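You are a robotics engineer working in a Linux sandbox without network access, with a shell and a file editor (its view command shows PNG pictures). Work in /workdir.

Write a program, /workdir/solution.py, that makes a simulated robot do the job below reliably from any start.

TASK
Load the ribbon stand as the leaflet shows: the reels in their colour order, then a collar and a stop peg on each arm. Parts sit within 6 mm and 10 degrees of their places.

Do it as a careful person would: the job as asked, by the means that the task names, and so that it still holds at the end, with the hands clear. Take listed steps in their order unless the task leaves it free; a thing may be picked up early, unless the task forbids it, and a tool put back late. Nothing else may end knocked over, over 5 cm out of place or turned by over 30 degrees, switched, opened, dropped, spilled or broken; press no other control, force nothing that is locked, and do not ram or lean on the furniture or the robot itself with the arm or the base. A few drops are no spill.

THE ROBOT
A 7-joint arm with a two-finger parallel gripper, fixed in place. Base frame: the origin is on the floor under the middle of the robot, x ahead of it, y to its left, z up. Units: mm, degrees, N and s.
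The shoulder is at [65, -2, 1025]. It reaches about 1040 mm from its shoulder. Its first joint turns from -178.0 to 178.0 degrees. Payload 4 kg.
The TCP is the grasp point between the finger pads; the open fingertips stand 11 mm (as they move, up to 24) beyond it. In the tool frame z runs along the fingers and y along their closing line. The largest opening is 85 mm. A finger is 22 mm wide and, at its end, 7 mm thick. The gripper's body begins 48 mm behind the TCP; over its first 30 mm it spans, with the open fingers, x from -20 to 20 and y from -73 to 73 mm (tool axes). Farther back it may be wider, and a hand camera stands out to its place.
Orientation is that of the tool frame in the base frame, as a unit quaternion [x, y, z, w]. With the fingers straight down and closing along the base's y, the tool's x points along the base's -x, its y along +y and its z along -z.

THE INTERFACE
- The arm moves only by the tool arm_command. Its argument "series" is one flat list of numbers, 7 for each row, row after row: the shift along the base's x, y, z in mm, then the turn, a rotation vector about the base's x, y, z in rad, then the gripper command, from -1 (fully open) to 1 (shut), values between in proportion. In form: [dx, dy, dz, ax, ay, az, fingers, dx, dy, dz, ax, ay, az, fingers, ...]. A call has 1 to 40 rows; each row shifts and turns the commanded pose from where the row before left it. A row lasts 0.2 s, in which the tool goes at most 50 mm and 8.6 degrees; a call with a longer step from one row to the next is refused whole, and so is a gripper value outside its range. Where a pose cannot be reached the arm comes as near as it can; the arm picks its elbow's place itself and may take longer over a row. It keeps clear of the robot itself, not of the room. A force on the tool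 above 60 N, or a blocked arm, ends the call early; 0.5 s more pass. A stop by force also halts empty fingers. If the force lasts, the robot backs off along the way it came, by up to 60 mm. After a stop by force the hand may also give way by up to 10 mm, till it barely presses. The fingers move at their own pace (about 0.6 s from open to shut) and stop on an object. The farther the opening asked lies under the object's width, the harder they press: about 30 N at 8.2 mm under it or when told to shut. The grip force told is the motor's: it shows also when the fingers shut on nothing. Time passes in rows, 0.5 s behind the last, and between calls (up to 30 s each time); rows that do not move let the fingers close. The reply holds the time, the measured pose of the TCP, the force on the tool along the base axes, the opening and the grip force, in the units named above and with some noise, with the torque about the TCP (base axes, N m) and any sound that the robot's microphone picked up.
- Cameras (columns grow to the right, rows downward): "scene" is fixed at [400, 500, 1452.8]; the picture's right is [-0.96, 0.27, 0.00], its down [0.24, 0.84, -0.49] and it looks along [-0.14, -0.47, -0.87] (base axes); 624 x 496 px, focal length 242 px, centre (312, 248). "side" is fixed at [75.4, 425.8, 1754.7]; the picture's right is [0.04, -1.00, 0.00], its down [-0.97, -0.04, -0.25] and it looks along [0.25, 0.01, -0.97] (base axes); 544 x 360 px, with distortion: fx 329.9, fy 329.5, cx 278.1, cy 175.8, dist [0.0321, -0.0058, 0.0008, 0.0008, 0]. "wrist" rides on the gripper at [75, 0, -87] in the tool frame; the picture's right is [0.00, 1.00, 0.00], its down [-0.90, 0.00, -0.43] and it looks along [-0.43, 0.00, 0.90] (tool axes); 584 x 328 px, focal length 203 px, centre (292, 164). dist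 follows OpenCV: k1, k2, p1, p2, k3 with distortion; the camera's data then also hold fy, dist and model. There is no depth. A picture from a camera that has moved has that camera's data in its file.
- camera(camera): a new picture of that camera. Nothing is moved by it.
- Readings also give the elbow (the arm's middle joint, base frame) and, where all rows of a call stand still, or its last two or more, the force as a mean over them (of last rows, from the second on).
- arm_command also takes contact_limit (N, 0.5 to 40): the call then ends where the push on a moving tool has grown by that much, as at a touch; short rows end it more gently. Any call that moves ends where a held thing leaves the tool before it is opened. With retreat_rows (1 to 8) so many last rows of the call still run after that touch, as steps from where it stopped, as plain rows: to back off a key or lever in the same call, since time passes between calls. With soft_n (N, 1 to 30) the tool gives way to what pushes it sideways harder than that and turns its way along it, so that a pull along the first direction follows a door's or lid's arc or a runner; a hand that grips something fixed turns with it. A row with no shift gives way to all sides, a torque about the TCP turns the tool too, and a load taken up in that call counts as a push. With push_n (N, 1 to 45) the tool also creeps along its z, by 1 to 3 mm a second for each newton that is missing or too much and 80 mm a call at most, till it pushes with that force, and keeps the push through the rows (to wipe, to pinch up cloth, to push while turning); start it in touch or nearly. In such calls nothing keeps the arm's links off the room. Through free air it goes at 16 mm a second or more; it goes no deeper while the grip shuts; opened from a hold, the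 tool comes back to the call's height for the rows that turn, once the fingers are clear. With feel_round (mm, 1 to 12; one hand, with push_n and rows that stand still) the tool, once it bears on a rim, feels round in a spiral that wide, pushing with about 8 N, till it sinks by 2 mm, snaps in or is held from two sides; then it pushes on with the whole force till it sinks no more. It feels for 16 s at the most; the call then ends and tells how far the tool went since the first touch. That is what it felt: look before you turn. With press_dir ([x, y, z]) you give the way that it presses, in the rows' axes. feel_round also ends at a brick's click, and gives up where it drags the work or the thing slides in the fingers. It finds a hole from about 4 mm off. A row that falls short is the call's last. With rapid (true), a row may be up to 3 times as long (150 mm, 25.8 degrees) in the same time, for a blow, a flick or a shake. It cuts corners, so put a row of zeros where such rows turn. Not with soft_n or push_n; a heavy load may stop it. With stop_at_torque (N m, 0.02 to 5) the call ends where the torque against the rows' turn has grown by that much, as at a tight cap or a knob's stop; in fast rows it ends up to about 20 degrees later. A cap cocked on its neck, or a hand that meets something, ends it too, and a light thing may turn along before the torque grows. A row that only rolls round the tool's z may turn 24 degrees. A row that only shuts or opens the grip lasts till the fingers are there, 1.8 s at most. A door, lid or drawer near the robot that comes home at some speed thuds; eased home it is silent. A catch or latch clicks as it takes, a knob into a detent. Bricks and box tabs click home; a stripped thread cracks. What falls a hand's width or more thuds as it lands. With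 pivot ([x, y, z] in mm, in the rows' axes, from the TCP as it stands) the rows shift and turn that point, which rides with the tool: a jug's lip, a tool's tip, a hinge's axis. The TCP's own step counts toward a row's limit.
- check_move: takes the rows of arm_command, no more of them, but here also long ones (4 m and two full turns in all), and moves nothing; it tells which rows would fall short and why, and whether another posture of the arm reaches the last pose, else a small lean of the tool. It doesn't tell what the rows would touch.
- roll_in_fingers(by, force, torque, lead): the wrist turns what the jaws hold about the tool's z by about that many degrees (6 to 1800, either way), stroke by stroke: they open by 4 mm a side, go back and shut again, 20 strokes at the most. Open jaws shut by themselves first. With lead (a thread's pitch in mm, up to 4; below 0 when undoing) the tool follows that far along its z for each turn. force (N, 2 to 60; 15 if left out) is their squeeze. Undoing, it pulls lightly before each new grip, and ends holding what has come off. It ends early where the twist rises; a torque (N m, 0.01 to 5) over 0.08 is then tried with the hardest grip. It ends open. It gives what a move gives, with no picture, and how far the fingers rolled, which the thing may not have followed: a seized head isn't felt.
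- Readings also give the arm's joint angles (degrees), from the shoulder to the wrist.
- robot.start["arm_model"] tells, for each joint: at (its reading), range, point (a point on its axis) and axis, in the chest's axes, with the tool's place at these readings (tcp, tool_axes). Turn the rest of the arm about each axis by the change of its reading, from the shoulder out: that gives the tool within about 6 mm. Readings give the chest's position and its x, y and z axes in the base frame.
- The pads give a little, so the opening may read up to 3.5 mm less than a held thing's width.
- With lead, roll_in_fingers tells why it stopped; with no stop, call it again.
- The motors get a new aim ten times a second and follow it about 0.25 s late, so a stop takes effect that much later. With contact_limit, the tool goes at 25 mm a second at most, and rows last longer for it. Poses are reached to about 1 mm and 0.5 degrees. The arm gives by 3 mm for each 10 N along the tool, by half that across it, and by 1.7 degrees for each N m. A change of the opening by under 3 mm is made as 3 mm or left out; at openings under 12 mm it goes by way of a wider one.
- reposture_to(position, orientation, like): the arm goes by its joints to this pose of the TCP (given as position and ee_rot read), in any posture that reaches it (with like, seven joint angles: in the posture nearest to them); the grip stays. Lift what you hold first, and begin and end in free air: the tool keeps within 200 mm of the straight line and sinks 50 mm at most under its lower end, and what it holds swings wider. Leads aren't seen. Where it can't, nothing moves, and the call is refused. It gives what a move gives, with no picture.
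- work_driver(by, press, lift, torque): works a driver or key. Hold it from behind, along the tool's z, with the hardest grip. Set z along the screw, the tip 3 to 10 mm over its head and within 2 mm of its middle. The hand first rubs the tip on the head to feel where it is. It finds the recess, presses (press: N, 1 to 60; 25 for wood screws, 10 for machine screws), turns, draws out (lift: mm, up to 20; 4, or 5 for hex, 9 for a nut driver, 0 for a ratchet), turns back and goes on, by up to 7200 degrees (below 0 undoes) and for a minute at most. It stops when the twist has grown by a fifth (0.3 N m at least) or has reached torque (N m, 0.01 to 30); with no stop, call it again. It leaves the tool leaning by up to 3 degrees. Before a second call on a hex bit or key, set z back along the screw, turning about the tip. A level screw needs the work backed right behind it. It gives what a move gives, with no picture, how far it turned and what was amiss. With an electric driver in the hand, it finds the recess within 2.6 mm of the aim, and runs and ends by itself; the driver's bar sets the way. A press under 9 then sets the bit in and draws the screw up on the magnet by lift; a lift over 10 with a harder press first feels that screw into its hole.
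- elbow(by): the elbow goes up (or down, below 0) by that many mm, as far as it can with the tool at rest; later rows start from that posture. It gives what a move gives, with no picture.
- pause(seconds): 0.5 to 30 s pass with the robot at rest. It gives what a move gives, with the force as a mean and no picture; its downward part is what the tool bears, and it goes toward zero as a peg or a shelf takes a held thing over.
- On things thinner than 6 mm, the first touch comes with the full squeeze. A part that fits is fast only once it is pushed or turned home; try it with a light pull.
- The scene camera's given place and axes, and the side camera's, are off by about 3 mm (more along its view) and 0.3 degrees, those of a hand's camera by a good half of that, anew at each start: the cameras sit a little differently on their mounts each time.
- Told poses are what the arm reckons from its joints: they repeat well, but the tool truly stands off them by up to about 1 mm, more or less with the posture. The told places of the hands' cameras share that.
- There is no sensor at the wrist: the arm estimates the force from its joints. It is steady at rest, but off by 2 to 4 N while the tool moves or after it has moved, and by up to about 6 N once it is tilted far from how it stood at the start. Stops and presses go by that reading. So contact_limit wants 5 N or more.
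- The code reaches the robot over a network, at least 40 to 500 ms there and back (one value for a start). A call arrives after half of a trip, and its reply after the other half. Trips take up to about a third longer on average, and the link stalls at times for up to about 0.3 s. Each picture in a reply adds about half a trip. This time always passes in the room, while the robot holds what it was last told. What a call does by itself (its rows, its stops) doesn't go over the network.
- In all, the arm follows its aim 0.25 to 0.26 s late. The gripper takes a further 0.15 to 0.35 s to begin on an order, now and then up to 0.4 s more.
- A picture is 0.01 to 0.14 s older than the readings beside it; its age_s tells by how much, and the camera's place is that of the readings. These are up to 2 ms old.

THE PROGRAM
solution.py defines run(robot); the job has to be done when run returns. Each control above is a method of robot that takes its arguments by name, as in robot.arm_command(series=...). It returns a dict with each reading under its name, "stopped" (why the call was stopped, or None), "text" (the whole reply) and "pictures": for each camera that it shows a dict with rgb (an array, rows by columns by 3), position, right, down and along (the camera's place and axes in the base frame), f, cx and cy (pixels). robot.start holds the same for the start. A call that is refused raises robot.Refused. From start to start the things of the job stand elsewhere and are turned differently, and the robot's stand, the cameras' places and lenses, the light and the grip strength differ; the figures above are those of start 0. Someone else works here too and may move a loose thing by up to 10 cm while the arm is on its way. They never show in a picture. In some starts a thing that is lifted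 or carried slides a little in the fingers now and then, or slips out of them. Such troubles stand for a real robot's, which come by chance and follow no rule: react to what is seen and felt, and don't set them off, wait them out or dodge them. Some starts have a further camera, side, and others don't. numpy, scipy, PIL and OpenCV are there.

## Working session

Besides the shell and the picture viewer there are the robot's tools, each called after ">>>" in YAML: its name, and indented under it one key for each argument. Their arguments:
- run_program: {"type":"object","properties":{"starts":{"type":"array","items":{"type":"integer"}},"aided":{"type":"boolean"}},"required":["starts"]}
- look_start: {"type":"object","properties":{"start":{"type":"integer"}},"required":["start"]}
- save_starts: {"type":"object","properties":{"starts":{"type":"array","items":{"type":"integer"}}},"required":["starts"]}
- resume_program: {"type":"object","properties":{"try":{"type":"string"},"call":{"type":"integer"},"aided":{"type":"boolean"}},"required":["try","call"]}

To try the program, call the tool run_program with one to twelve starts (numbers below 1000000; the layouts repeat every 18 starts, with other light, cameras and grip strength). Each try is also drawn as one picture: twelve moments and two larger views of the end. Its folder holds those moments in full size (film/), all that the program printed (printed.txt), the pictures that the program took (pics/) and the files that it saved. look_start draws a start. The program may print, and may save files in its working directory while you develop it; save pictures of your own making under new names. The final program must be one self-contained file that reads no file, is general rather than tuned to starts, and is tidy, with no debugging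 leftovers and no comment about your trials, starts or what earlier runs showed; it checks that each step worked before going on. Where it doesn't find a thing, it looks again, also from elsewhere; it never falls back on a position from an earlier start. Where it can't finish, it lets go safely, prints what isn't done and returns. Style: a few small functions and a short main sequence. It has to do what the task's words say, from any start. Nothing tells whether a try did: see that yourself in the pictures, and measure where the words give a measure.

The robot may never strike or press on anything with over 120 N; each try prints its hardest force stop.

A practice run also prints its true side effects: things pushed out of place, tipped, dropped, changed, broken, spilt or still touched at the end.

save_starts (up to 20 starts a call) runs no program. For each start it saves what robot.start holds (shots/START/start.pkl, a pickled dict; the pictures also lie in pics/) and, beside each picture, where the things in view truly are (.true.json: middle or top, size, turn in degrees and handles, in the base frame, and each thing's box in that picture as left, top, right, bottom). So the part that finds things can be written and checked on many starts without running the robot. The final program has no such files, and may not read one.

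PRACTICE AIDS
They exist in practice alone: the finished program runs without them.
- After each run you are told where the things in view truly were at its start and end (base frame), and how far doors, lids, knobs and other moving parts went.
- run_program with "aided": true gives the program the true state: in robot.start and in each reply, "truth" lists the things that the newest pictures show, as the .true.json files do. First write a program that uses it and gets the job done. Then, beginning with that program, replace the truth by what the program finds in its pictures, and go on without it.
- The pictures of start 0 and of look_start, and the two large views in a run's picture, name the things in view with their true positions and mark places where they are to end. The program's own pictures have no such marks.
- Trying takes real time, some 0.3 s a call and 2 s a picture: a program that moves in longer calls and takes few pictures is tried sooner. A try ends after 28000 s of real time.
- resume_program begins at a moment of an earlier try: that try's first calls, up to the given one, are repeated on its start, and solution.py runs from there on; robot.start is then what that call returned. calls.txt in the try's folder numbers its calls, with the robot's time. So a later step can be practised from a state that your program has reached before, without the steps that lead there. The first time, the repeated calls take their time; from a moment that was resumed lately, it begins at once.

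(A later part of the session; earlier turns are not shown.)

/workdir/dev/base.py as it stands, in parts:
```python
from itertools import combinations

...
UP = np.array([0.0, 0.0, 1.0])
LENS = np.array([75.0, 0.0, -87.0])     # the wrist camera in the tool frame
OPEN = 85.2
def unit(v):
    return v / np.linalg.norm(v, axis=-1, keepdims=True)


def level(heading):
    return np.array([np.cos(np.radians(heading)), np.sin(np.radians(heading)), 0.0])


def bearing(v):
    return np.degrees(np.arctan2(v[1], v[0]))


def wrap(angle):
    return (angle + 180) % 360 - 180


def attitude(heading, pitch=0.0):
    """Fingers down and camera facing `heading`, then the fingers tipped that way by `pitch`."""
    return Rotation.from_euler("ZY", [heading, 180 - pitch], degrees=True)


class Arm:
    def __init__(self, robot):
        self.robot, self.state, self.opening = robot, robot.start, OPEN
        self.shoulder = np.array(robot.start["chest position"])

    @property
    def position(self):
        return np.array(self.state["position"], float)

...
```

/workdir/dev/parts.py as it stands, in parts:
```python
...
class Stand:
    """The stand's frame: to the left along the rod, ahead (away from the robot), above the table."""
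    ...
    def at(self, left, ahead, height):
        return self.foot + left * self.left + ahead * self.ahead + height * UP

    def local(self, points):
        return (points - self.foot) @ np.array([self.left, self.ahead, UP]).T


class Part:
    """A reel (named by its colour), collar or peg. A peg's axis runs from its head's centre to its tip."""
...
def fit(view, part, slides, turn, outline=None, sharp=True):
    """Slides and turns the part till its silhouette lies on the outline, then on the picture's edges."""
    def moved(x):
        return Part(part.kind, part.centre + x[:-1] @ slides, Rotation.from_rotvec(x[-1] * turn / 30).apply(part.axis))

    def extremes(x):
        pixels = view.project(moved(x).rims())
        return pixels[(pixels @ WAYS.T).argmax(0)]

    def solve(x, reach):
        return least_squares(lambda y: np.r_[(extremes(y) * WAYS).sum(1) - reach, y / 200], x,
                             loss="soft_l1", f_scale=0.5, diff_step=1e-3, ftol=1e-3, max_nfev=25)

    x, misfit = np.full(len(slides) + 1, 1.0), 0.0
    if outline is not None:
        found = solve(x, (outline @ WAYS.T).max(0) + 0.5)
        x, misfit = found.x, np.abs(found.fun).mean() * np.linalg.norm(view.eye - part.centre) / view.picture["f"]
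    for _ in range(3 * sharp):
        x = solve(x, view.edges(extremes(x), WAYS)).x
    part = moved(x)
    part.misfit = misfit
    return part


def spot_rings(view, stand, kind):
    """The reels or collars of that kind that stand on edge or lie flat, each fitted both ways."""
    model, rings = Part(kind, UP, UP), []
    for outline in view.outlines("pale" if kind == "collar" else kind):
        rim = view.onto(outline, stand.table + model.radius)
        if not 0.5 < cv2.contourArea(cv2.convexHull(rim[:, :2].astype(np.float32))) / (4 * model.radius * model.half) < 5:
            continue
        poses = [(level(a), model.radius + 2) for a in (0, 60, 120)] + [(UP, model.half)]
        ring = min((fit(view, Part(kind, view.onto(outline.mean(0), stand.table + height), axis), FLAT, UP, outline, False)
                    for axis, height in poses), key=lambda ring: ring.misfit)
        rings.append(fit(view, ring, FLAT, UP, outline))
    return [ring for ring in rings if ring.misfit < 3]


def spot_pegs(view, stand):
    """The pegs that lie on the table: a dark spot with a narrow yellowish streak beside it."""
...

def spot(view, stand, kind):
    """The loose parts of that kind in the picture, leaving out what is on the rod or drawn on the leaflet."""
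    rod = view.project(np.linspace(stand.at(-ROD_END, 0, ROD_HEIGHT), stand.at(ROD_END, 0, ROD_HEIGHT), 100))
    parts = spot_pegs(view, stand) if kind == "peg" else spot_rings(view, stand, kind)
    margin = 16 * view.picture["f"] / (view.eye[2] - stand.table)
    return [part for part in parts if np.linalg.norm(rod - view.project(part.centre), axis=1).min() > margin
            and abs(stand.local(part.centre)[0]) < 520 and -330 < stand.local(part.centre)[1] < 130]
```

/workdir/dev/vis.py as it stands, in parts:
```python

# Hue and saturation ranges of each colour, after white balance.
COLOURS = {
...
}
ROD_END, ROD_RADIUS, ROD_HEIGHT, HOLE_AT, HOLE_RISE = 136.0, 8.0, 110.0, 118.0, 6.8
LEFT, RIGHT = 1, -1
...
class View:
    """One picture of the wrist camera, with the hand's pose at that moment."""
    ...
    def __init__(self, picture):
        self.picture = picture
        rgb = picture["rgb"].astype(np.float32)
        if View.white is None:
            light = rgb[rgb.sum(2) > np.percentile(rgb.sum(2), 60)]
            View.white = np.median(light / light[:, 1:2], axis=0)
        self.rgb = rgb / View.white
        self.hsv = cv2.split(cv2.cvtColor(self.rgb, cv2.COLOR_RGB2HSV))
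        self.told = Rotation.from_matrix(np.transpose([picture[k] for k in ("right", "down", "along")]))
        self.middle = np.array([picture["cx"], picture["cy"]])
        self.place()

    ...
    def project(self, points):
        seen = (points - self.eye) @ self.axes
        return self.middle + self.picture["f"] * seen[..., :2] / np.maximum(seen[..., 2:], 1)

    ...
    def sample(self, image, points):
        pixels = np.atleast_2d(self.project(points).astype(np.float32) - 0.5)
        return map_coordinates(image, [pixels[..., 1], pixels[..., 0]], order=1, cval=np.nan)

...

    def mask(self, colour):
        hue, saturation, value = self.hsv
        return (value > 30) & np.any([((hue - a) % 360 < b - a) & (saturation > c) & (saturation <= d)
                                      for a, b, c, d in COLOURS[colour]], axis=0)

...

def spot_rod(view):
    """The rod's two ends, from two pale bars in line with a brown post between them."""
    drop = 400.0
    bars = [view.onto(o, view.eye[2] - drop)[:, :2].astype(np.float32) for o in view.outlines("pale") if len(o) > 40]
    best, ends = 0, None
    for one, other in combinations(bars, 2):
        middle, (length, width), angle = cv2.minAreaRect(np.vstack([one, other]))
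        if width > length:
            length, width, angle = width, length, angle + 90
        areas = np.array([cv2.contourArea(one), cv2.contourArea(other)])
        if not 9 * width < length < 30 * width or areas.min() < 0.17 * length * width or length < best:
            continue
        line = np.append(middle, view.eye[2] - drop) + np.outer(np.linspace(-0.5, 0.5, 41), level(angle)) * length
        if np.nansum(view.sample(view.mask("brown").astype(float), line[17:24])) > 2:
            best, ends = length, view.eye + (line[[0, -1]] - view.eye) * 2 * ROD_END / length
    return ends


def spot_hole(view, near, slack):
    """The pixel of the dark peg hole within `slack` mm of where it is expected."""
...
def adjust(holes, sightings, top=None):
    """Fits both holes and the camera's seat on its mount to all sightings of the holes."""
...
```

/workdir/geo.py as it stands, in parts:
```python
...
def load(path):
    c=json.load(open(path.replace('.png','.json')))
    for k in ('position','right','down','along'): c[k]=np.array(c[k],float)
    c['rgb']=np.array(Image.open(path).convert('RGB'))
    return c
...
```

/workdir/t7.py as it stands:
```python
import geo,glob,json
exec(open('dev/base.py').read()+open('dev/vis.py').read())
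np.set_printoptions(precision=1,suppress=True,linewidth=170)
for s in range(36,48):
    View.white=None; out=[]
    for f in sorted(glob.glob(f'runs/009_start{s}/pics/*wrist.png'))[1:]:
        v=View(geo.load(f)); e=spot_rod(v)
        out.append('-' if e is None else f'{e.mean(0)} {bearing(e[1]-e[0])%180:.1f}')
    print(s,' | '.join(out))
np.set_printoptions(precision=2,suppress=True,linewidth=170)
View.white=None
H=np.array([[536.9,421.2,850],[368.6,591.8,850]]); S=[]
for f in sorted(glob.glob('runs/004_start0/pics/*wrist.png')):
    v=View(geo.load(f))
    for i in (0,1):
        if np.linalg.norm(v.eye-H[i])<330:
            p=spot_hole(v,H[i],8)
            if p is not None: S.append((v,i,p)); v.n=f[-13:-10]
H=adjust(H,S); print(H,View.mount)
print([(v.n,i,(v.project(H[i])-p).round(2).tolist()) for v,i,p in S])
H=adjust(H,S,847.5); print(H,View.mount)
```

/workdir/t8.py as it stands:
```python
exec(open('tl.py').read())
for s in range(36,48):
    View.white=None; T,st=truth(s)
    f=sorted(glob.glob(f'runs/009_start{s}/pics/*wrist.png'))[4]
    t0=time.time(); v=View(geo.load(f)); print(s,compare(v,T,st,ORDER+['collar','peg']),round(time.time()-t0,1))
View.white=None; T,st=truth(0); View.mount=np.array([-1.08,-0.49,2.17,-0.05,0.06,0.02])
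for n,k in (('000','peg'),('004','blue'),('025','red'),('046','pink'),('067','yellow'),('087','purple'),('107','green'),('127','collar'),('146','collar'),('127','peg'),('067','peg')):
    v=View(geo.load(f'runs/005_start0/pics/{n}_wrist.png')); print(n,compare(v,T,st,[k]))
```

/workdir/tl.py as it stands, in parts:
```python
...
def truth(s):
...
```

View /workdir/v/a.png

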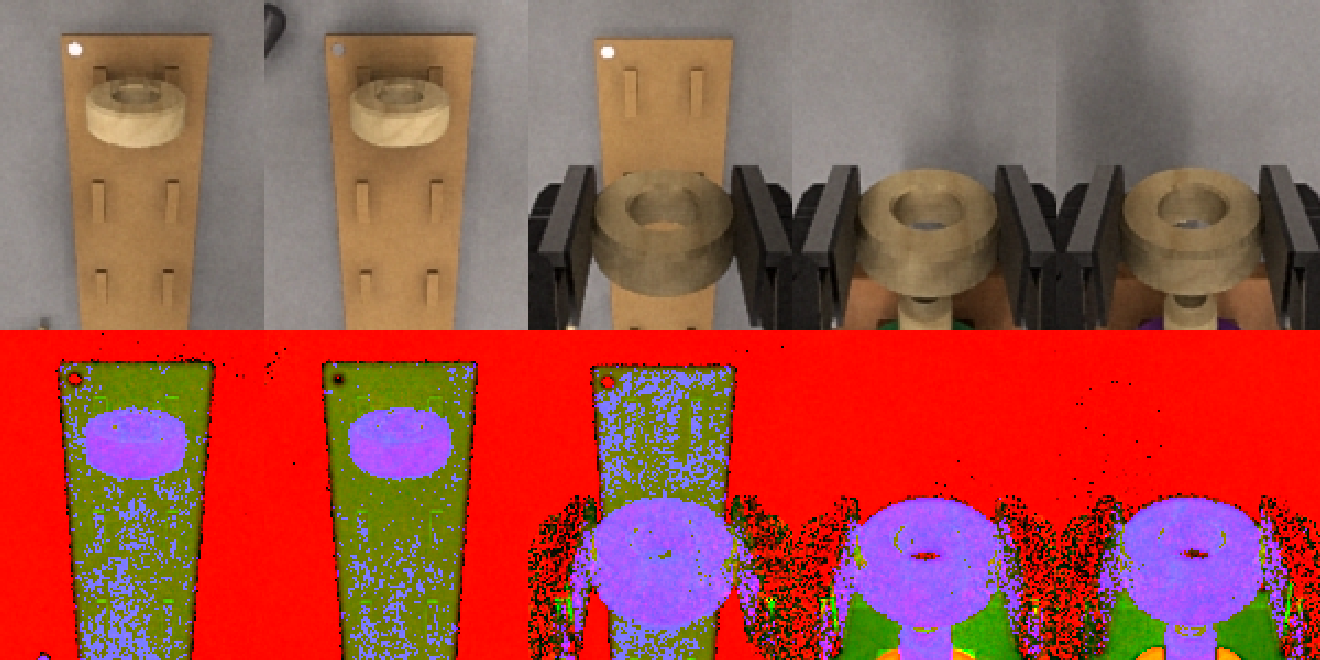

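```bash
cd /workdir; python3 - <<'E'
s=open('/workdir/dev/vis.py').read()
a=s.index('# Hue and sat'); b=s.index('ROD_END, ROD')
s=s[:a]+'''# Ranges of hue and saturation for each colour. Each further range widens the ones before it.
COLOURS = {
    "red": [(348, 372, 0.5, 1)], "pink": [(312, 348, 0.15, 0.75)], "purple": [(262, 305, 0.3, 1)],
    "blue": [(205, 235, 0.35, 1)], "green": [(105, 165, 0.3, 1)],
    "yellow": [(39, 64, 0.7, 1), (46, 64, 0.45, 1), (50, 66, 0.2, 1)],
    "pale": [(39, 66, 0.17, 0.45), (37, 66, 0.12, 0.5), (35, 66, 0.12, 0.55), (32, 66, 0.12, 0.45)],
    "brown": [(12, 35, 0.35, 1)],
}
'''+s[b:]
a=s.index('    def mask(self'); b=s.index('def spot_rod')
s=s[:a]+'''    def masks(self, colour):
        hue, saturation, value = self.hsv
        ranges = [((hue - a) % 360 < b - a) & (saturation > c) & (saturation <= d) for a, b, c, d in COLOURS[colour]]
        return np.uint8(np.logical_or.accumulate(ranges) & (saturation * value > 17))

    def outlines(self, colour):
        """For each width of the colour's range, the outlines of its patches."""
        found = [cv2.findContours(cv2.medianBlur(mask, 3), cv2.RETR_EXTERNAL, cv2.CHAIN_APPROX_NONE)[0]
                 for mask in self.masks(colour)]
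        return [[outline[:, 0] + 0.5 for outline in outlines if len(outline) >= 10] for outlines in found]


'''+s[b:]
s=s.replace("cv2.cvtColor(self.rgb, cv2.COLOR_RGB2HSV)","cv2.cvtColor(cv2.GaussianBlur(self.rgb, (0, 0), 0.7), cv2.COLOR_RGB2HSV)")
s=s.replace('for o in view.outlines("pale") if len(o) > 40]','for o in view.outlines("pale")[1] if len(o) > 40]').replace('view.mask("brown").astype(float)','np.float32(view.masks("brown")[0])')
open('/workdir/dev/vis.py','w').write(s)
s=open('/workdir/dev/parts.py').read()
s=s.replace('''for outline in view.outlines("pale" if kind == "collar" else kind):''','''for outline in chain(*view.outlines("pale" if kind == "collar" else kind)):''')
s=s.replace("return [ring for ring in rings if ring.misfit < 3]","return [ring for ring in rings if ring.misfit < 2]")
s=s.replace('''np.abs(found.fun).mean() * np.linalg.norm(view.eye - part.centre) / view.picture["f"]''','''np.abs(found.fun).mean()''')
a=s.index('def spot(view')
s=s[:a]+'''def spot(view, stand, kind):
    """The loose parts of that kind in the picture, best first, without what is on the rod or on the leaflet."""
    rod = view.project(np.array([stand.at(left, 0, ROD_HEIGHT + up) for left in np.arange(-ROD_END, ROD_END, 3) for up in (0, 15)]))
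    margin = 14 * view.picture["f"] / (view.eye[2] - stand.table)
    parts = []
    for part in sorted(spot_pegs(view, stand) if kind == "peg" else spot_rings(view, stand, kind), key=lambda p: p.misfit):
        left, ahead, _ = stand.local(part.centre)
        if (abs(left) < 470 and -330 < ahead < 130 and np.linalg.norm(rod - view.project(part.centre), axis=1).min() > margin
                and all(np.linalg.norm(part.centre - other.centre) > part.radius for other in parts)):
            parts.append(part)
    return parts
'''
open('/workdir/dev/parts.py','w').write(s)
E
sed -i 's/^from itertools import combinations/from itertools import chain, combinations, product/' dev/base.py
sed -i "s/ORDER+\['collar','peg'\]/ORDER+['collar']/" t8.py; python3 t8.py; python3 t7.py | head -12
```

```text
36 red 1.6 0d m0.7 | yel 0.6 0d m0.8 | gre 2.1 0d m1.3 | blu 0.6 0d m0.8 | pin 1.1 2d m0.9 | pur 0.7 1d m0.9 | col 2.2 11d m0.7 | col 0.8 7d m0.8 | FALSE collar [  96. -174.] m1.3 0.7
37 red 2.1 0d m1.0 | yel 3.7 0d m1.3 | gre 1.9 0d m1.2 | blu 16.7 90d m1.1 | pin 2.6 1d m1.0 | pur 3.1 0d m0.7 | col 2.0 0d m0.3 | FALSE collar [ 112. -175.] m1.5 | col 15.6 90d m1.6 0.5
38 red 0.8 0d m0.6 | yel 2.1 0d m0.6 | gre 1.3 0d m1.3 | blu 1.9 1d m0.6 | pin 1.0 0d m0.4 | pur 2.1 0d m0.7 | FALSE collar [  91. -191.] m0.5 | col 1.5 10d m0.6 | col 2.2 10d m0.7 0.7
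39 red 0.6 1d m0.7 | yel 1.0 7d m0.8 | gre 0.9 1d m1.4 | blu 1.9 10d m1.0 | pin 3.1 0d m0.6 | pur 1.2 0d m0.9 | col 5.8 1d m0.5 | col 1.0 2d m0.9 | FALSE collar [-173. -164.] m1.3 0.8
40 red 2.8 2d m1.0 | yel 2.2 0d m1.1 | gre 1.9 0d m1.1 | blu 19.8 90d m1.0 | pin 3.0 0d m0.8 | pur 1.9 0d m0.6 | col 2.5 0d m0.4 | FALSE collar [-163. -149.] m1.4 | FALSE collar [ 100. -176.] m1.6 | FALSE collar [-291. -163.] m1.6 0.6
41 red 2.7 1d m1.2 | yel 4.1 0d m0.8 | gre 3.8 1d m1.4 | blu 3.8 1d m1.0 | pin 2.6 1d m0.9 | pur 4.1 0d m0.6 | col 4.5 0d m0.5 | col 4.4 10d m1.1 | FALSE collar [  83. -174.] m1.4 0.9
42 red 4.7 0d m0.7 | yel 1.2 0d m0.5 | gre 4.9 2d m1.5 | blu 2.3 1d m0.6 | pin 4.5 5d m0.6 | pur 2.2 0d m0.7 | col 1.6 11d m0.4 | col 3.0 9d m0.6 | FALSE collar [  88. -151.] m0.8 0.7
43 red 3.6 2d m0.8 | yel 3.6 1d m0.6 | gre 1.4 1d m0.9 | blu 4.9 1d m0.6 | pin 4.9 1d m0.4 | pur 2.7 1d m0.3 | col 4.0 1d m0.2 | col 4.5 1d m1.3 | FALSE collar [-165. -150.] m1.3 | FALSE collar [ 111. -173.] m1.4 | FALSE collar [-293. -165.] m1.5 0.6
44 red 5.6 3d m0.7 | yel 3.2 2d m0.6 | gre 2.4 0d m0.9 | blu 2.9 4d m0.9 | pin 1.8 0d m0.7 | pur 2.3 0d m0.6 | FALSE collar [-48. 104.] m0.5 | col 6.6 20d m0.8 | FALSE collar [ 52. 120.] m1.0 | col 4.5 15d m1.6 | FALSE collar [  92. -150.] m1.7 0.7
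45 red 3.8 0d m0.8 | yel 6.7 1d m0.6 | gre 3.5 3d m1.5 | blu 8.3 0d m0.9 | pin 2.1 5d m0.5 | pur 7.1 0d m0.6 | col 2.1 3d m0.4 | FALSE collar [  86. -190.] m0.9 | col 8.7 2d m0.9 | FALSE collar [  -3. -199.] m1.8 0.7
46 red 2.4 0d m0.8 | yel 1.7 1d m0.8 | gre 2.4 0d m1.2 | blu 1.6 0d m0.6 | pin 3.1 0d m0.6 | pur 2.5 0d m0.9 | col 5.0 8d m0.5 | col 0.7 10d m0.6 | FALSE collar [  95. -196.] m1.1 | FALSE collar [-162. -148.] m1.3 0.7
47 red 4.3 1d m0.7 | yel 4.0 0d m0.9 | gre 3.2 2d m1.2 | FALSE blue [-232. -167.] m0.9 | pin 3.2 1d m0.5 | pur 3.0 2d m0.5 | col 2.9 2d m0.3 | FALSE collar [-168. -181.] m1.0 | FALSE collar [-292. -167.] m1.3 | FALSE collar [ 107. -164.] m1.4 | col 2.6 15d m1.6 | FALSE collar [392.  87.] m1.8 0.7
000 peg 1.5 2d m0.5 c2.0 | peg 3.8 5d m0.5 c1.8 | FALSE peg [  89. -183.] m2.2 c1.4
004 blu 0.8 0d m0.3
025 red 2.2 0d m0.4
046 pin 1.8 1d m0.7
067 yel 1.0 0d m0.9
087 pur 1.2 0d m0.3
107 gre 1.8 0d m0.3
127 col 0.9 1d m0.5
146 col 2.2 1d m0.5
127 peg 2.1 0d m0.3 c2.1
067 peg 1.9 3d m0.6 c2.2
36 [449.  506.7 844.6] 135.1 | [443.  507.1 849.3] 135.0 | [450.  507.9 842.7] 135.0 | [449.8 507.  844.4] 135.0
37 [582.  433.3 848.9] 134.7 | - | - | -
38 - | [486.  536.8 847.6] 135.1 | - | -
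39 [488.4 474.6 840.4] 134.7 | - | [486.4 472.4 842.1] 135.3 | [488.9 474.7 837.6] 134.9
40 [587.  435.1 845.4] 135.0 | - | - | -
41 - | - | [520.6 438.1 845.9] 134.9 | [521.6 438.4 843.1] 134.9
42 [415.7 398.3 846. ] 134.9 | [415.6 399.6 844.9] 135.1 | [416.  400.  844.2] 135.0 | [416.6 400.6 842.2] 134.8
43 - | - | - | -
44 [486.3 332.4 843.9] 135.2 | [480.4 334.9 848.4] 135.1 | [487.8 331.3 840.5] 135.2 | [487.3 331.2 842.7] 135.1
45 - | - | - | -
46 - | - | - | -
47 [522.  362.6 844.5] 135.1 | [516.  365.3 848.9] 135.2 | [521.9 362.  842.2] 134.9 | [520.1 362.8 845.4] 134.9
```

```bash
cd /workdir; cat > t10.py <<'E'
exec(open('tl.py').read())
T,st=truth(0); View.mount=np.array([-1.08,-0.49,2.17,-0.05,0.06,0.02]); ims=[]
for n,h in (('025',15),('028',15),('032',138)):
    v=View(geo.load(f'runs/004_start0/pics/{n}_wrist.png'))
    a,l=np.mgrid[140:-220:-.7,160:-160:-.7]
    P=st.foot+l[...,None]*st.left+a[...,None]*st.ahead+h*UP
    im=np.nan_to_num(np.dstack([v.sample(v.rgb[...,i],P) for i in (2,1,0)])).clip(0,255).astype(np.uint8).copy()
    for k in range(-200,141,20):
        for j in range(-160,161,20): cv2.circle(im,(int((160-j)/.7),int((140-k)/.7)),1 if k and j else 2,(255,255,0),-1)
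    ims.append(im)
cv2.imwrite('v/a.png',np.hstack(ims))
E
python3 t10.py
```

```text
(no output)
```

View /workdir/v/a.png

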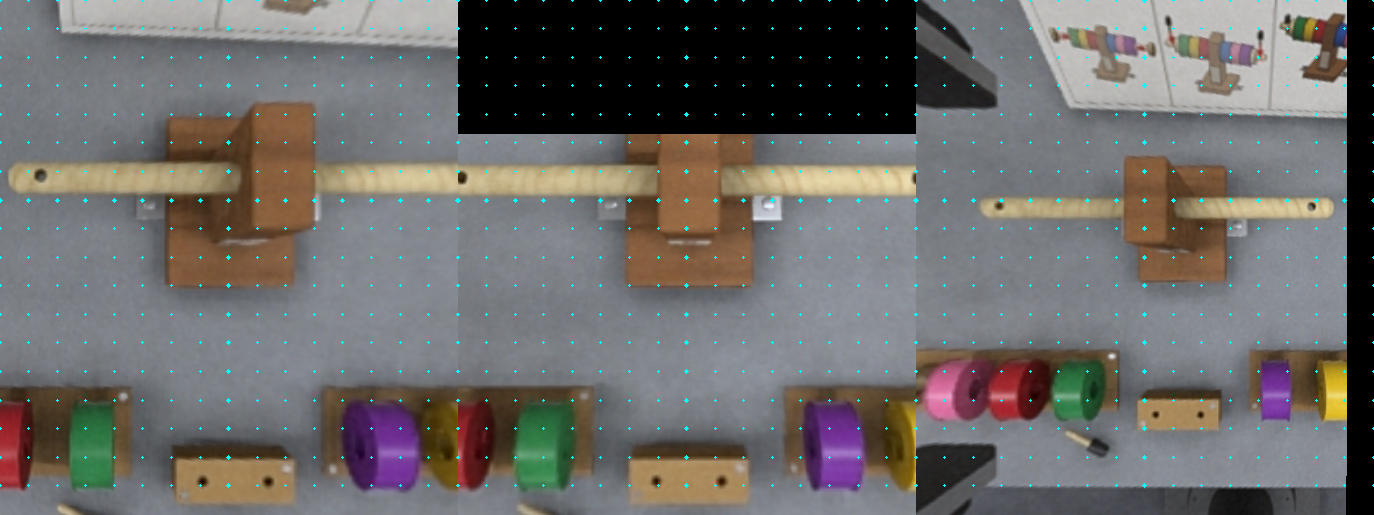

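```bash
cd /workdir; python3 - <<'E'
s=open('dev/base.py').read()
a=s.index('class Arm:')
s=s[:a]+'''class Retry(Exception):
    """A step did not work; it is begun again from a new look."""


class Arm:
    def __init__(self, robot):
        self.robot, self.state, self.opening = robot, robot.start, OPEN
        self.shoulder = np.array(robot.start["chest position"]) + robot.start["arm_model"]["point"][0] * np.array([1, 1, 0])

    @property
    def position(self):
        return np.array(self.state["position"], float)

    @property
    def rotation(self):
        return Rotation.from_quat(self.state["ee_rot"])

    def move(self, position, rotation=None, step=35.0, touch=None):
        """Moves straight. With `touch` (N) it stops at a contact; any other stop is trouble."""
        shift = position - self.position
        turn = np.zeros(3) if rotation is None else (rotation * self.rotation.inv()).as_rotvec()
        count = int(max(np.linalg.norm(shift) / step, np.linalg.norm(turn) / 0.12)) + 1
        rows = [[*(shift / count), *(turn / count), 1 - 2 * self.opening / OPEN]] * count
        guard = {"contact_limit": touch} if touch else {}
        for i in range(0, count, 40):
            self.state = self.robot.arm_command(series=np.ravel(rows[i:i + 40]).tolist(), **guard)
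            if self.state["stopped"] and touch:
                return
            if self.state["stopped"]:
                raise Retry(self.state["stopped"])

    def settle(self, position, rotation, within):
        for _ in range(8):
            self.move(position, rotation)
            if np.linalg.norm(self.position - position) < within:
                return

    def grip(self, opening):
        self.opening = opening
        self.state = self.robot.arm_command(series=[0.0] * 6 + [1 - 2 * opening / OPEN])

    def back_off(self, distance):
        self.move(self.position - self.rotation.apply([0, 0, distance]), step=20)

    def look(self):
        return View(self.robot.camera(camera="wrist")["pictures"]["wrist"])

    def posture(self, position, rotation):
        """Joint angles for a pose with the elbow up, or None if it is not well within reach."""
        model = self.robot.start["arm_model"]
        wrist = position - rotation.apply([0, 0, 310]) - self.shoulder
        if not 280 < np.linalg.norm(wrist) < 722:
            return None
        joints = list(zip(model["at"], np.array(model["axis"]), np.array(model["point"])))
        tool = np.vstack([model["tcp"], model["tcp"] + 300 * np.array(model["tool_axes"])])
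        goal = position - self.robot.start["chest position"] + np.vstack([np.zeros(3), 300 * rotation.as_matrix().T])

        def miss(angles):
            points = tool
            for angle, (at, axis, point) in reversed(list(zip(np.insert(angles, 2, 0), joints))):
                points = (points - point) @ cv2.Rodrigues(np.radians(at - angle) * axis)[0] + point
            return (points - goal).ravel()

        roll = wrap(180 - bearing(wrist) + bearing(rotation.apply([-1, 0, 0])))
        found = least_squares(miss, [bearing(wrist), 30, 70, 0, 80, roll], max_nfev=30)
        angles = wrap(np.insert(found.x, 2, 0))
        low, high = np.transpose(model["range"])
        return angles if found.cost < 1 and np.all((angles > low + 6) & (angles < high - 6)) else None

    def swing(self, position, rotation):
        """Goes by the joints, so that the elbow stays up and the wrist turns the way that is free."""
        like = self.posture(position, rotation)
        if like is None:
            raise Retry("out of reach")
        self.state = self.robot.reposture_to(position=position.tolist(), orientation=rotation.as_quat().tolist(), like=like.tolist())
        if self.state["stopped"]:
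            raise Retry(self.state["stopped"])
'''
open('dev/base.py','w').write(s)
E
cat > dev/job.py <<'E'


SAFE, CARRY, LANE = 215.0, 118.0, -110.0     # heights over the stand and over the rack; a way between the two
# The loaded stand as boxes: half length, half depth, bottom, top.
STAND_BOXES = np.array([(45, 60, 0, 16), (65, 11, 0, 16), (15, 30, 0, 138), (107, 29, 79, 137), (136, 8, 102, 140)], float)
LOOKOUTS = [(0, -220), (-170, -200), (170, -200), (0, -120), (-280, -100), (280, -100)]


def fingertips(opening):
    """How far the fingertips stand beyond the TCP."""
    return np.interp(opening, [14, 30, 56, 70, OPEN], [24, 23.4, 19, 16, 11])


def raised(stand, position):
    return np.append(position[:2], max(position[2], stand.table + SAFE))


def reachable(arm, stand, position, rotation):
    return all(arm.posture(p, rotation) is not None for p in (position, raised(stand, position)))


def travel(arm, stand, position, rotation):
    """Up to the safe height, across and down again."""
    if arm.position[2] < stand.table + SAFE - 5:
        arm.move(raised(stand, arm.position))
    arm.swing(raised(stand, position), rotation)
    if position[2] < stand.table + SAFE:
        arm.move(position, rotation)


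def hazard(stand, view, position, rotation, opening):
    """A penalty for a pose in which the hand, as a set of balls, comes near anything."""
    half, tip = opening / 2, fingertips(opening)
    finger = [(-7, half + 4, tip - 4, 4), (7, half + 4, tip - 4, 4), (0, half + 6, -10, 12), (0, half + 8, -60, 24), (75, 25, -92, 24)]
    body = [(0, 0, -105, 46), (0, 0, -170, 55), (0, 0, -240, 60), (0, 0, -310, 80)]
    balls = np.vstack([finger, np.multiply(finger, [1, -1, 1, 1]), body])
    centres, radii = position + rotation.apply(balls[:, :3]), balls[:, 3]
    left, ahead, height = stand.local(centres).T
    outside = [np.linalg.norm(np.maximum([abs(left) - a, abs(ahead) - b, np.maximum(low - height, height - high)], 0), axis=0)
               for a, b, low, high in STAND_BOXES]
    leaflet = np.maximum(50 + 0.3 * height - ahead, height - 280)
    gaps = np.vstack([*outside, leaflet, np.where(radii > 12, height, np.inf)]) - radii
    low = centres[height - radii < 45]
    clutter = view.sample(view.hsv[1], np.c_[low[:, :2], np.full(len(low), stand.table + 10)]) > 0.25
    return (np.maximum(0, np.minimum(radii, 10) - gaps) ** 2).sum() / 4 + 2 * clutter.sum()


def best_pose(arm, stand, view, poses, opening):
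    """Of (cost, position, rotation), the reachable one that costs least with its hazard."""
    ranked = sorted(poses, key=lambda pose: pose[0] + hazard(stand, view, pose[1], pose[2], opening))
    for _, position, rotation in ranked:
        if reachable(arm, stand, position, rotation) and reachable(arm, stand, position - rotation.apply([0, 0, 150]), rotation):
            return position, rotation
    raise Retry("out of reach")


def low_grasp(stand, point, heading, pitch, roll, opening):
    """The pose that puts the fingers' lowest edge on the table under a point."""
    rotation = attitude(heading, pitch, roll)
    nip = rotation.apply([11 * np.clip(pitch / 30, -1, 1), 0, fingertips(opening)])
    return np.append(point[:2], stand.table + 1.5 + abs(np.sin(np.radians(roll))) * (opening / 2 + 7)) - nip, rotation


def grasps(stand, part, side):
    """The ways to take a part, as (cost, position, rotation)."""
    along = bearing(part.axis)
    if part.kind == "peg":
        yield -6, *low_grasp(stand, part.centre, along + 180, -45, 0, 14)
        for shaft, flip, yaw, pitch, roll in product((0, 1), (0, 180), (0, 25, -25), (0, 20, -20, 35), (0, 10, -10)):
            cost = 4 * shaft + abs(yaw) / 5 + abs(pitch) / 10 + abs(roll) / 3
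            yield cost, *low_grasp(stand, part.centre + 25 * shaft * part.axis, along + flip + yaw, pitch, roll, 26)
    elif abs(part.axis[2]) > 0.7:
        for heading in range(0, 360, 15):
            yield level(heading) @ stand.ahead, *low_grasp(stand, part.centre, heading, -60, 0, 2 * part.radius)
    else:
        for flip, pitch, roll in product((0, 180), (0, 15, 30), (0, 15, -15)):
            rotation = attitude(along + flip, pitch, roll)
            cost = pitch / 5 + abs(roll) / 5 + side * level(along + flip) @ stand.left
            yield cost, part.centre - rotation.apply([-6 if part.kind == "collar" else 0, 0, 7]), rotation


def close_in(arm, stand, view, part, side, opening):
    """Nears the part in two stages and looks at each, as it may have been moved. Gives the part and its grasp."""
    position, rotation = best_pose(arm, stand, view, grasps(stand, part, side), opening)
    gap = 150
    for _ in range(6):
        stand_off = position - rotation.apply([0, 0, gap])
        if gap == 150:
            travel(arm, stand, stand_off, rotation)
        else:
            arm.move(stand_off, rotation)
        view = arm.look()
        seen = [p for p in spot(view, stand, part.kind) if np.linalg.norm(p.centre - part.centre) < 130]
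        if not seen:
            return None
        part, before = min(seen, key=lambda p: np.linalg.norm(p.centre - part.centre)), position
        poses = [(cost - 4 * (turn_between(r, rotation) < 12), p, r) for cost, p, r in grasps(stand, part, side)]
        position, rotation = best_pose(arm, stand, view, poses, opening)
        steady = np.linalg.norm(position - before) < 20 and turn_between(rotation, arm.rotation) < 25
        if steady and gap < 150:
            arm.move(position - rotation.apply([0, 0, gap]), rotation)
            return part, position, rotation
        gap = 70 if steady else 150
    return None


def pick(arm, stand, view, kind, side):
    """Takes a loose part of that kind, the one most on that side first. Gives it in the tool's frame."""
    opening = {"peg": 26, "collar": 66}.get(kind, OPEN)
    arm.grip(OPEN)
    for part in sorted(spot(view, stand, kind), key=lambda p: p.misfit - side * stand.local(p.centre)[0] / 300)[:3]:
        if found := close_in(arm, stand, view, part, side, opening):
            break
    else:
        raise Retry(f"no {kind} in sight")
    part, position, rotation = found
    arm.grip(opening)
    arm.move(position + rotation.apply([0, 0, 4 * (kind == "peg")]), rotation, step=5, touch=9)
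    if np.linalg.norm(arm.position - position) > 5:
        raise Retry("the fingers met something")
    if kind == "peg":
        part.centre[2] = arm.position[2] + 7 - max(-rotation.apply([x, y, fingertips(opening)])[2] for x in (-11, 11) for y in (-20, 20))
        arm.move(arm.position + UP, step=5)
    arm.grip(0)
    held = Part(kind, arm.rotation.inv().apply(part.centre - arm.position) * [1, 0, 1], unit(arm.rotation.inv().apply(part.axis) * [1, 0, 1]))
    check_grip(arm, held)
    arm.back_off(80)
    arm.move(stand.at(np.clip(stand.local(arm.position)[0], -190, 190), LANE, CARRY), step=25)
    check_grip(arm, held)
    return held


def check_grip(arm, held):
    if not any(-3.5 < arm.state["width"] - 2 * radius < 2.5 for radius in held.shape[:, 0]):
        raise Retry(f"the {held.kind} is not in the fingers")


def set_down(arm, stand, held, side):
    """Lays what is held on a bare patch of the table; a peg so that it can be taken for its hole on that side."""
    view, poses = arm.look(), []
    for left, ahead, turn in product((-220, -170, -110, 110, 170, 220), (-90, -60), range(0, 360, 15)):
        rotation = Rotation.from_euler("z", turn, degrees=True) * arm.rotation
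        axis = rotation.apply(held.axis)
        place = stand.at(left, ahead, held.half if abs(axis[2]) > 0.7 else held.radius)
        cost = -side * left / 100 - 3 * axis @ unit(stand.ahead - side * stand.left) * (held.kind == "peg")
        poses.append((cost, place - rotation.apply(held.centre), rotation))
    position, rotation = best_pose(arm, stand, view, poses, arm.state["width"] + 14)
    travel(arm, stand, position + UP * 40, rotation)
    arm.move(position - UP * 6, rotation, step=4, touch=7)
    release(arm, 14)


def release(arm, by):
    arm.grip(min(OPEN, arm.state["width"] + by))
    arm.back_off(60)


def ring_in_hand(arm, held):
    """Where the held ring sits in the fingers now, in the tool's frame."""
    check_grip(arm, held)
    view, rotation = arm.look(), arm.rotation
    ring = Part(held.kind, arm.position + rotation.apply(held.centre), rotation.apply(held.axis))
    x, y, z = rotation.as_matrix().T
    outlines = [o for o in chain(*view.outlines("pale" if held.kind == "collar" else held.kind))
                if len(o) > 120 and np.linalg.norm(o.mean(0) - view.project(ring.centre)) < 50]
    fits = [fit(view, ring, np.array([x, z]), y, outline) for outline in outlines]
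    if not fits or min(f.misfit for f in fits) > 3:
        return None
    ring = min(fits, key=lambda f: f.misfit)
    return Part(held.kind, rotation.inv().apply(ring.centre - arm.position), rotation.inv().apply(ring.axis))


def along_rod(arm, stand, side, pitch):
    """The hand's attitude for working along an arm, leaning towards the robot as far as the reach asks."""
    for lean in (15, 25, 35, 45):
        rotation = attitude(bearing(-side * stand.left), pitch, side * lean)
        if all(reachable(arm, stand, stand.at(side * left, 0, CARRY), rotation) for left in (20, 220)):
            return rotation
    raise Retry("out of reach")


def thread(arm, stand, held, side, seat):
    """Slides the held ring along an arm till its inner face is `seat` mm from the post's middle."""
    def aim(left):
        return stand.at(side * (left + held.half), 0, ROD_HEIGHT) - rotation.apply(held.centre)

    def pitch():
        return np.degrees(np.arctan(-held.axis[2] / held.axis[0]))

    rotation = along_rod(arm, stand, side, pitch())
    if turn_between(rotation, arm.rotation) > 45:
        travel(arm, stand, aim(ROD_END + 45), rotation)
    else:
        arm.move(aim(ROD_END + 45) + LANE * stand.ahead, rotation, step=25)
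    for _ in range(3):
        arm.move(aim(ROD_END + 45), rotation, step=25)
        seen = ring_in_hand(arm, held)
        if seen is None:
            break
        held = seen
        if not -15 < pitch() < 40:
            break
        rotation = along_rod(arm, stand, side, pitch())
        arm.settle(aim(ROD_END + 6), rotation, 0.7)
        arm.move(aim(seat - 3), rotation, step=5, touch=10)
        check_grip(arm, held)
        if side * (arm.position - aim(seat)) @ stand.left < 8:
            return release(arm, 18)
    arm.move(aim(ROD_END + 45), rotation, step=25)
    set_down(arm, stand, held, side)
    raise Retry(f"the {held.kind} did not go on")


def overlook(arm, stand, attempt):
    """A picture of the whole work place, from another spot for each attempt."""
    rotation = attitude(bearing(-stand.ahead), -25)
    travel(arm, stand, stand.at(*LOOKOUTS[attempt % len(LOOKOUTS)], 470) - rotation.apply(LENS), rotation)
    return arm.look()


def on_rod(view, stand, kind, side, seat):
    """Whether a ring of that kind is seen round the arm, from its seat outwards."""
    axis = np.array([stand.at(side * left, 0, ROD_HEIGHT) for left in np.arange(seat, ROD_END + 10)])
    across = 15 * unit(np.cross(view.eye - axis, stand.left))
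    mask = np.float32(view.masks("pale" if kind == "collar" else kind)[-1])
    return ((view.sample(mask, axis + across) > 0.5) & (view.sample(mask, axis - across) > 0.5)).sum() >= 8


def load_ring(arm, stand, view, kind, side, seat):
    if not on_rod(view, stand, kind, side, seat):
        thread(arm, stand, pick(arm, stand, view, kind, side), side, seat)


def snug_up(arm, stand, view, kind, side, seat):
    """Pushes an arm's rings against the post with the fingers astride the rod, and checks their length."""
    rotation = along_rod(arm, stand, side, 0)
    def aim(left):
        return stand.at(side * (left + 11), 0, ROD_HEIGHT) - rotation.apply([0, 0, 14])

    travel(arm, stand, aim(ROD_END + 25), rotation)
    arm.grip(25)
    arm.move(aim(seat - 6), rotation, step=4, touch=9)
    off = side * (arm.position - aim(seat)) @ stand.left
    arm.move(arm.position + side * 8 * stand.left)
    arm.back_off(60)
    if abs(off) > 3:
        raise Retry("the rings are not snug")


def facing_hole(stand, side):
    return attitude(bearing(stand.ahead - side * stand.left), 45)


def insert(arm, stand, held, side):
    """Lowers the held peg into its hole and lets it drop home."""
    rotation = facing_hole(stand, side)
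    above = stand.holes[side] - rotation.apply(held.centre + 37 * held.axis)
    travel(arm, stand, above + UP * 25, rotation)
    check_grip(arm, held)
    arm.look()
    arm.settle(above + UP * 4, rotation, 0.3)
    arm.look()
    arm.move(above - UP * 16, rotation, step=1, touch=6)
    arm.look()
    if arm.position[2] < above[2] - 11:
        return release(arm, 7)
    arm.move(above + UP * 40, step=10)
    check_grip(arm, held)
    set_down(arm, stand, held, side)
    raise Retry("the peg missed its hole")


def press_peg(arm, stand, side):
    """Feels for the peg's head with the shut fingers, and presses it home."""
    rotation = facing_hole(stand, side)
    home = stand.holes[side] + UP * 23 - rotation.apply([11, 0, fingertips(0)])
    travel(arm, stand, home + UP * 25, rotation)
    arm.grip(0)
    arm.move(home - UP * 6, rotation, step=2, touch=7)
    off = arm.position[2] - home[2]
    arm.move(home + UP * 25)
    if abs(off) > 3:
        raise Retry("the peg is not home")


def pegged(view, stand, side):
    """Whether a dark head is seen over the hole."""
    head = view.sample(view.hsv[2], stand.holes[side] + np.outer([12, 16, 20], UP))
    return head.max() < 0.55 * np.percentile(view.hsv[2], 70)


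def load_peg(arm, stand, view, kind, side, seat):
    if not pegged(view, stand, side):
        held = pick(arm, stand, view, kind, side)
        if facing_hole(stand, side).apply(held.axis)[2] > -0.99:
            set_down(arm, stand, held, side)
            raise Retry("the peg was laid down for another grasp")
        insert(arm, stand, held, side)
    press_peg(arm, stand, side)


def find_rod(arm):
    """Looks round from above till two pictures agree on the rod's ends, left one first."""
    for azimuth in sorted((-70, -35, 0, 35, 70), key=lambda a: abs(a - bearing(arm.position - arm.shoulder))):
        ends, eye = None, arm.shoulder + level(azimuth) * 430 + UP * 205
        for _ in range(3):
            rotation = attitude(bearing(arm.shoulder - eye), -38)
            arm.swing(eye - rotation.apply(LENS), rotation)
            before, ends = ends, spot_rod(arm.look())
            if ends is None:
                break
            middle = ends.mean(0)
            if before is not None and np.linalg.norm(middle - before.mean(0)) < 25:
                return ends if np.cross(middle - arm.shoulder, ends[0] - ends[1])[2] > 0 else ends[::-1]
            eye = middle - level(bearing(middle - arm.shoulder)) * 90 + UP * 330
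    raise Retry("no stand in sight")


def measure_stand(arm):
    """Sights both peg holes from the attitudes that the work will use."""
    ends = find_rod(arm)
    holes = ends.mean(0) + (ends - ends.mean(0)) * HOLE_AT / ROD_END + UP * HOLE_RISE
    sightings = []
    for side, inserting in ((LEFT, False), (LEFT, True), (RIGHT, False), (RIGHT, True)):
        for back, across, up in ((130, 0, 200), (120, 60, 150), (140, -60, 140)):
            stand = Stand(holes)
            rotation = facing_hole(stand, side) if inserting else along_rod(arm, stand, side, 0)
            way = level(bearing(rotation.apply([-1, 0, 0])))
            eye = stand.holes[side] - way * back + np.cross(UP, way) * across + UP * up
            if not inserting:
                eye += way * 50 - stand.ahead * 60 + UP * 40
            (arm.move if across else arm.swing)(eye - rotation.apply(LENS), rotation)
            view = arm.look()
            for i, hole in enumerate(holes):
                pixel = spot_hole(view, hole, 15 if len(sightings) < 3 else 5)
                if pixel is not None:
                    sightings.append((view, i, pixel))
            holes = adjust(holes, sightings)
    if any(sum(i == k for _, i, _ in sightings) < 3 for k in (0, 1)):
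        raise Retry("the peg holes are not seen")
    return Stand(holes)


STEPS = [(load_ring, "blue", RIGHT, 15), (load_ring, "red", LEFT, 15), (load_ring, "pink", RIGHT, 41), (load_ring, "yellow", LEFT, 41),
         (load_ring, "purple", RIGHT, 67), (load_ring, "green", LEFT, 67), (load_ring, "collar", RIGHT, 93), (load_ring, "collar", LEFT, 93),
         (snug_up, "rings", RIGHT, 107), (snug_up, "rings", LEFT, 107), (load_peg, "peg", RIGHT, HOLE_AT), (load_peg, "peg", LEFT, HOLE_AT)]


def recover(arm, stand, trouble):
    arm.grip(max(arm.state["width"] + 10, 20) if arm.opening == 0 else arm.opening)
    if arm.position[2] < stand.table + SAFE - 5:
        arm.back_off(60)


def run(robot):
    arm = Arm(robot)
    stand = measure_stand(arm)
    for action, kind, side, seat in STEPS:
        for attempt in range(8):
            try:
                arm.grip(OPEN)
                action(arm, stand, overlook(arm, stand, attempt), kind, side, seat)
                break
            except (Retry, robot.Refused) as trouble:
                recover(arm, stand, trouble)
        else:
            print("not done:", kind, side)
            return
    overlook(arm, stand, 0)
E
python3 - <<'E'
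s=open('/workdir/dev/base.py').read()
a=s.index('def attitude'); b=s.index('class Retry')
s=s[:a]+'''def attitude(heading, pitch=0.0, roll=0.0):
    """Fingers down and the camera facing `heading`; `pitch` tips the fingers that way, `roll` to its left."""
    return Rotation.from_euler("ZXY", [heading, roll, 180 - pitch], degrees=True)


def turn_between(one, other):
    return np.degrees((one * other.inv()).magnitude())


'''+s[b:]
open('/workdir/dev/base.py','w').write(s)
E
cat > dev/dbg.py <<'E'


# ---------------------------------------------------------------- development logging
import time as _time, pickle as _pickle, traceback as _tb
np.set_printoptions(precision=1, suppress=True, linewidth=200)
_S = dict(f=None, n=0, truth=None, stand=None, arm=None, prev={})
def _log(*a):
    if _S['f'] is None: _S['f'] = open('log.txt', 'w')
    t = _S['arm'].state['t'] if _S['arm'] else 0
    print(f'[{_S["n"]} {t:.0f}s]', *a, file=_S['f'], flush=True)
def _true(kind):
    out = []
    for t in _S['truth'] or []:
        if {'peg': 'stop peg', 'collar': 'wooden collar'}.get(kind, 'narrow ribbon reel') == t['name']: out.append(t)
    return out
def _near(kind, p):
    T = _true(kind)
    return min(T, key=lambda t: np.linalg.norm(t['centre'] - p)) if T else None
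class _Robot:
    def __init__(s, r): s.r = r; s.start = r.start; s.Refused = r.Refused
    def __getattr__(s, name):
        def call(**kw):
            _S['n'] += 1
            try: out = getattr(s.r, name)(**kw)
            except s.Refused as e: _log('REFUSED', name, e); raise
            if name == 'camera':
                _S['truth'] = out.get('truth'); _log('   picture')
                for t in _S['truth'] or []:
                    k = (t['name'], tuple(t['centre']))
                    if k not in _S['prev'] and _S['stand'] and _S['prev'] and t['centre'][2] < 800 and any(w in t['name'] for w in ('reel', 'collar', 'peg')) and _S['arm'].opening > 0 \
                            and all(np.linalg.norm(np.subtract(c, t['centre'])) > 2.5 for n, c in _S['prev'] if n == t['name']):
                        _log('   NEW PLACE', t['name'], _S['stand'].local(np.array(t['centre'])), t['yaw'], t['tilt'])
                    _S['prev'][k] = 1
            else:
                extra = [x[:160] for x in out['text'].split('\n') if x.split(':')[0] not in out and x.strip()]
                if out['stopped'] or extra: _log('   ', name, 'STOP' if out['stopped'] else '', (out['stopped'] or '')[:100], extra if not out['stopped'] else '', out['ft_force'], 'w', out['width'])
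                if out['elbow'][2] < 1100: _log('   LOW ELBOW', out['elbow'], out['joint angles'])
            return out
        return call
def _wrap(name, after=None, before=None):
    f = globals()[name]
    def g(*a, **k):
        if before: before(*a)
        r = f(*a, **k)
        if after: after(r, *a)
        return r
    globals()[name] = g
def _st(r, arm):
    _S['stand'] = r; _log('stand', r.holes[1].round(2).tolist(), r.holes[-1].round(2).tolist(), 'table %.2f' % r.table, 'mount', View.mount.round(2).tolist())
    _pickle.dump(dict(holes=r.holes, mount=View.mount, white=View.white), open('stand.pkl', 'wb'))
_wrap('measure_stand', _st, lambda arm: _S.update(arm=arm))
def _adj(r, holes, S):
    _S['res'] = [(i, np.round(v.place().project(r[i]) - p, 2).tolist()) for v, i, p in S]
    _log('  adjust', len(S), r.round(2).tolist(), 'rms %.2f' % np.sqrt(np.mean([np.square(e) for i, e in _S['res']] or [0])))
_wrap('adjust', _adj)
_wrap('spot_rod', lambda r, v: _log('rod', r if r is None else r.mean(0)))
def _sp(r, view, stand, kind):
    o = []
    for p in r:
        t = _near(kind, p.centre); e = ''
        if t:
            c = np.array(t['centre']) - (13 * level(t['yaw'] + 90) if kind == 'peg' else 0); e = f' err {stand.local(p.centre) - stand.local(c)}'
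        o.append(f'{stand.local(p.centre)} ax {bearing(p.axis):.0f}/{p.axis[2]:.0f} m{p.misfit:.2f}{e}')
    _log('  spot', kind, 'eye %.0f' % stand.local(view.eye)[2], ' | '.join(o))
_wrap('spot', _sp)
def _tool(arm, kind):
    t = _near(kind, arm.position)
    return None if t is None else (arm.rotation.inv().apply(t['centre'] - arm.position), t['tilt'])
_wrap('ring_in_hand', lambda r, arm, held: _log('  in hand', r and (r.centre, np.degrees(np.arctan(-r.axis[2] / r.axis[0])).round(1)), 'was', held.centre, 'true', _tool(arm, held.kind), 'w', arm.state['width']))
_wrap('pick', lambda r, arm, *a: _log('  picked', r.kind, r.centre, r.axis, 'w', arm.state['width']))
_wrap('close_in', lambda r, arm, stand, *a: _log('  close_in', r and (stand.local(r[1]), r[2].as_euler('ZXY', degrees=True))))
_wrap('release', None, lambda arm, by: _log('  release at', _S['stand'].local(arm.position), arm.state['ft_force']))
_wrap('set_down', None, lambda *a: _log('  SET DOWN'))
_wrap('insert', None, lambda arm, stand, held, side: _log('  insert', held.centre, held.axis))
_wrap('recover', None, lambda arm, stand, trouble: _log('RETRY', trouble, 'at', stand.local(arm.position), 'w', arm.state['width']))
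_wrap('overlook', None, lambda arm, stand, attempt: _log('OVERLOOK', attempt))
_wrap('on_rod', lambda r, v, st, *a: _log('  on_rod', a, r))
_wrap('pegged', lambda r, v, st, *a: _log('  pegged', a, r))
_move = Arm.move
def _mv(s, position, rotation=None, step=35.0, touch=None):
    p0 = s.position
    _move(s, position, rotation, step, touch)
    if touch and _S['stand']: _log('    guarded: short by', _S['stand'].local(s.position) - _S['stand'].local(position))
    elif np.linalg.norm(s.position - position) > 4: _log('    MOVE SHORT', s.position - position, s.state['joint angles'])
Arm.move = _mv
_look = Arm.look
def _lk(s):
    v = _look(s)
    if s.opening == 0 and 4 < s.state['width'] < 20: _log('    peg in hand', _tool(s, 'peg'), 'tcp', _S['stand'].local(s.position))
    return v
Arm.look = _lk
_run = run
def run(robot):
    t0 = _time.process_time()
    try: _run(_Robot(robot))
    except Exception: _log(_tb.format_exc()); print('CRASH', _tb.format_exc()[-300:])
    _log('END cpu %.0f' % (_time.process_time() - t0))
    for t in _S['truth'] or []: _log('   ', t['name'], _S['stand'].local(np.array(t['centre'])), t['tilt'])
E
cat > build.sh <<'E'
#!/bin/bash
cd /workdir; cat dev/base.py dev/vis.py dev/parts.py dev/job.py > solution.py
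[ "$1" = clean ] || cat dev/dbg.py >> solution.py
python3 -c "import solution"
E
chmod +x build.sh; ./build.sh; python3 - <<'E'
import sys; sys.path.insert(0,'/workdir')
import solution as S, numpy as np
print(S.attitude(0,0,20).apply([0,0,1]), S.attitude(0,30,0).apply([0,0,1]), S.attitude(0,30,20).apply([0.87,0,-.5]))
E
```

```text
[ 0.   0.3 -0.9] [ 0.5  0.  -0.9] [-1.  0. -0.]
```

```bash
cd /workdir; python3 - <<'E'
s=open('dev/job.py').read()
s=s.replace('''.get(kind, OPEN)
    arm.grip(OPEN)''','''.get(kind, OPEN)
    arm.grip(max(opening, 50))''')
open('dev/job.py','w').write(s)
E
./build.sh
```

```text
(no output)
```

>>> run_program:
  starts: [0]
  aided: true

```text
start 0: the program ran to its end; ended at 1313 s after 869 calls; force stops 0; side effects: none; picture: runs/010_start0/film.png
truly, at the start (base frame, mm): narrow ribbon reel middle [226.0, 499.0, 763.0], turned 130.0 degrees; narrow ribbon reel middle [443.0, 283.0, 763.0], turned 130.0 degrees; narrow ribbon reel middle [267.0, 458.0, 763.0], turned 130.0 degrees; narrow ribbon reel middle [484.0, 242.0, 763.0], turned 130.0 degrees; narrow ribbon reel middle [185.0, 540.0, 763.0], turned 130.0 degrees; narrow ribbon reel middle [402.0, 324.0, 763.0], turned 130.0 degrees; wooden collar middle [144.0, 581.0, 754.0], turned -49.0 degrees; stop peg middle [219.0, 417.0, 737.0], turned 17.0 degrees; wooden collar middle [525.0, 201.0, 754.0], turned -49.0 degrees; stop peg middle [582.0, 234.0, 737.0], turned 8.0 degrees
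truly, at the end (base frame, mm): narrow ribbon reel middle [431.0, 527.0, 838.0], turned 45.0 degrees; narrow ribbon reel middle [413.0, 546.0, 838.0], turned 45.0 degrees; narrow ribbon reel middle [395.0, 564.0, 838.0], turned 45.0 degrees; narrow ribbon reel middle [471.0, 488.0, 838.0], turned 45.0 degrees; narrow ribbon reel middle [489.0, 469.0, 838.0], turned 45.0 degrees; narrow ribbon reel middle [508.0, 451.0, 838.0], turned 45.0 degrees; wooden collar middle [380.0, 578.0, 838.0], turned 45.0 degrees; stop peg middle [367.0, 591.0, 844.0], turned 2.0 degrees; wooden collar middle [522.0, 437.0, 838.0], turned 45.0 degrees; stop peg middle [535.0, 425.0, 844.0], turned -179.0 degrees
truly, parts that move: light switch rocker turns from -7 (shut) to 7 (open) degrees: 7 at the start, 7 to 7 on the way, 7 at the end
```

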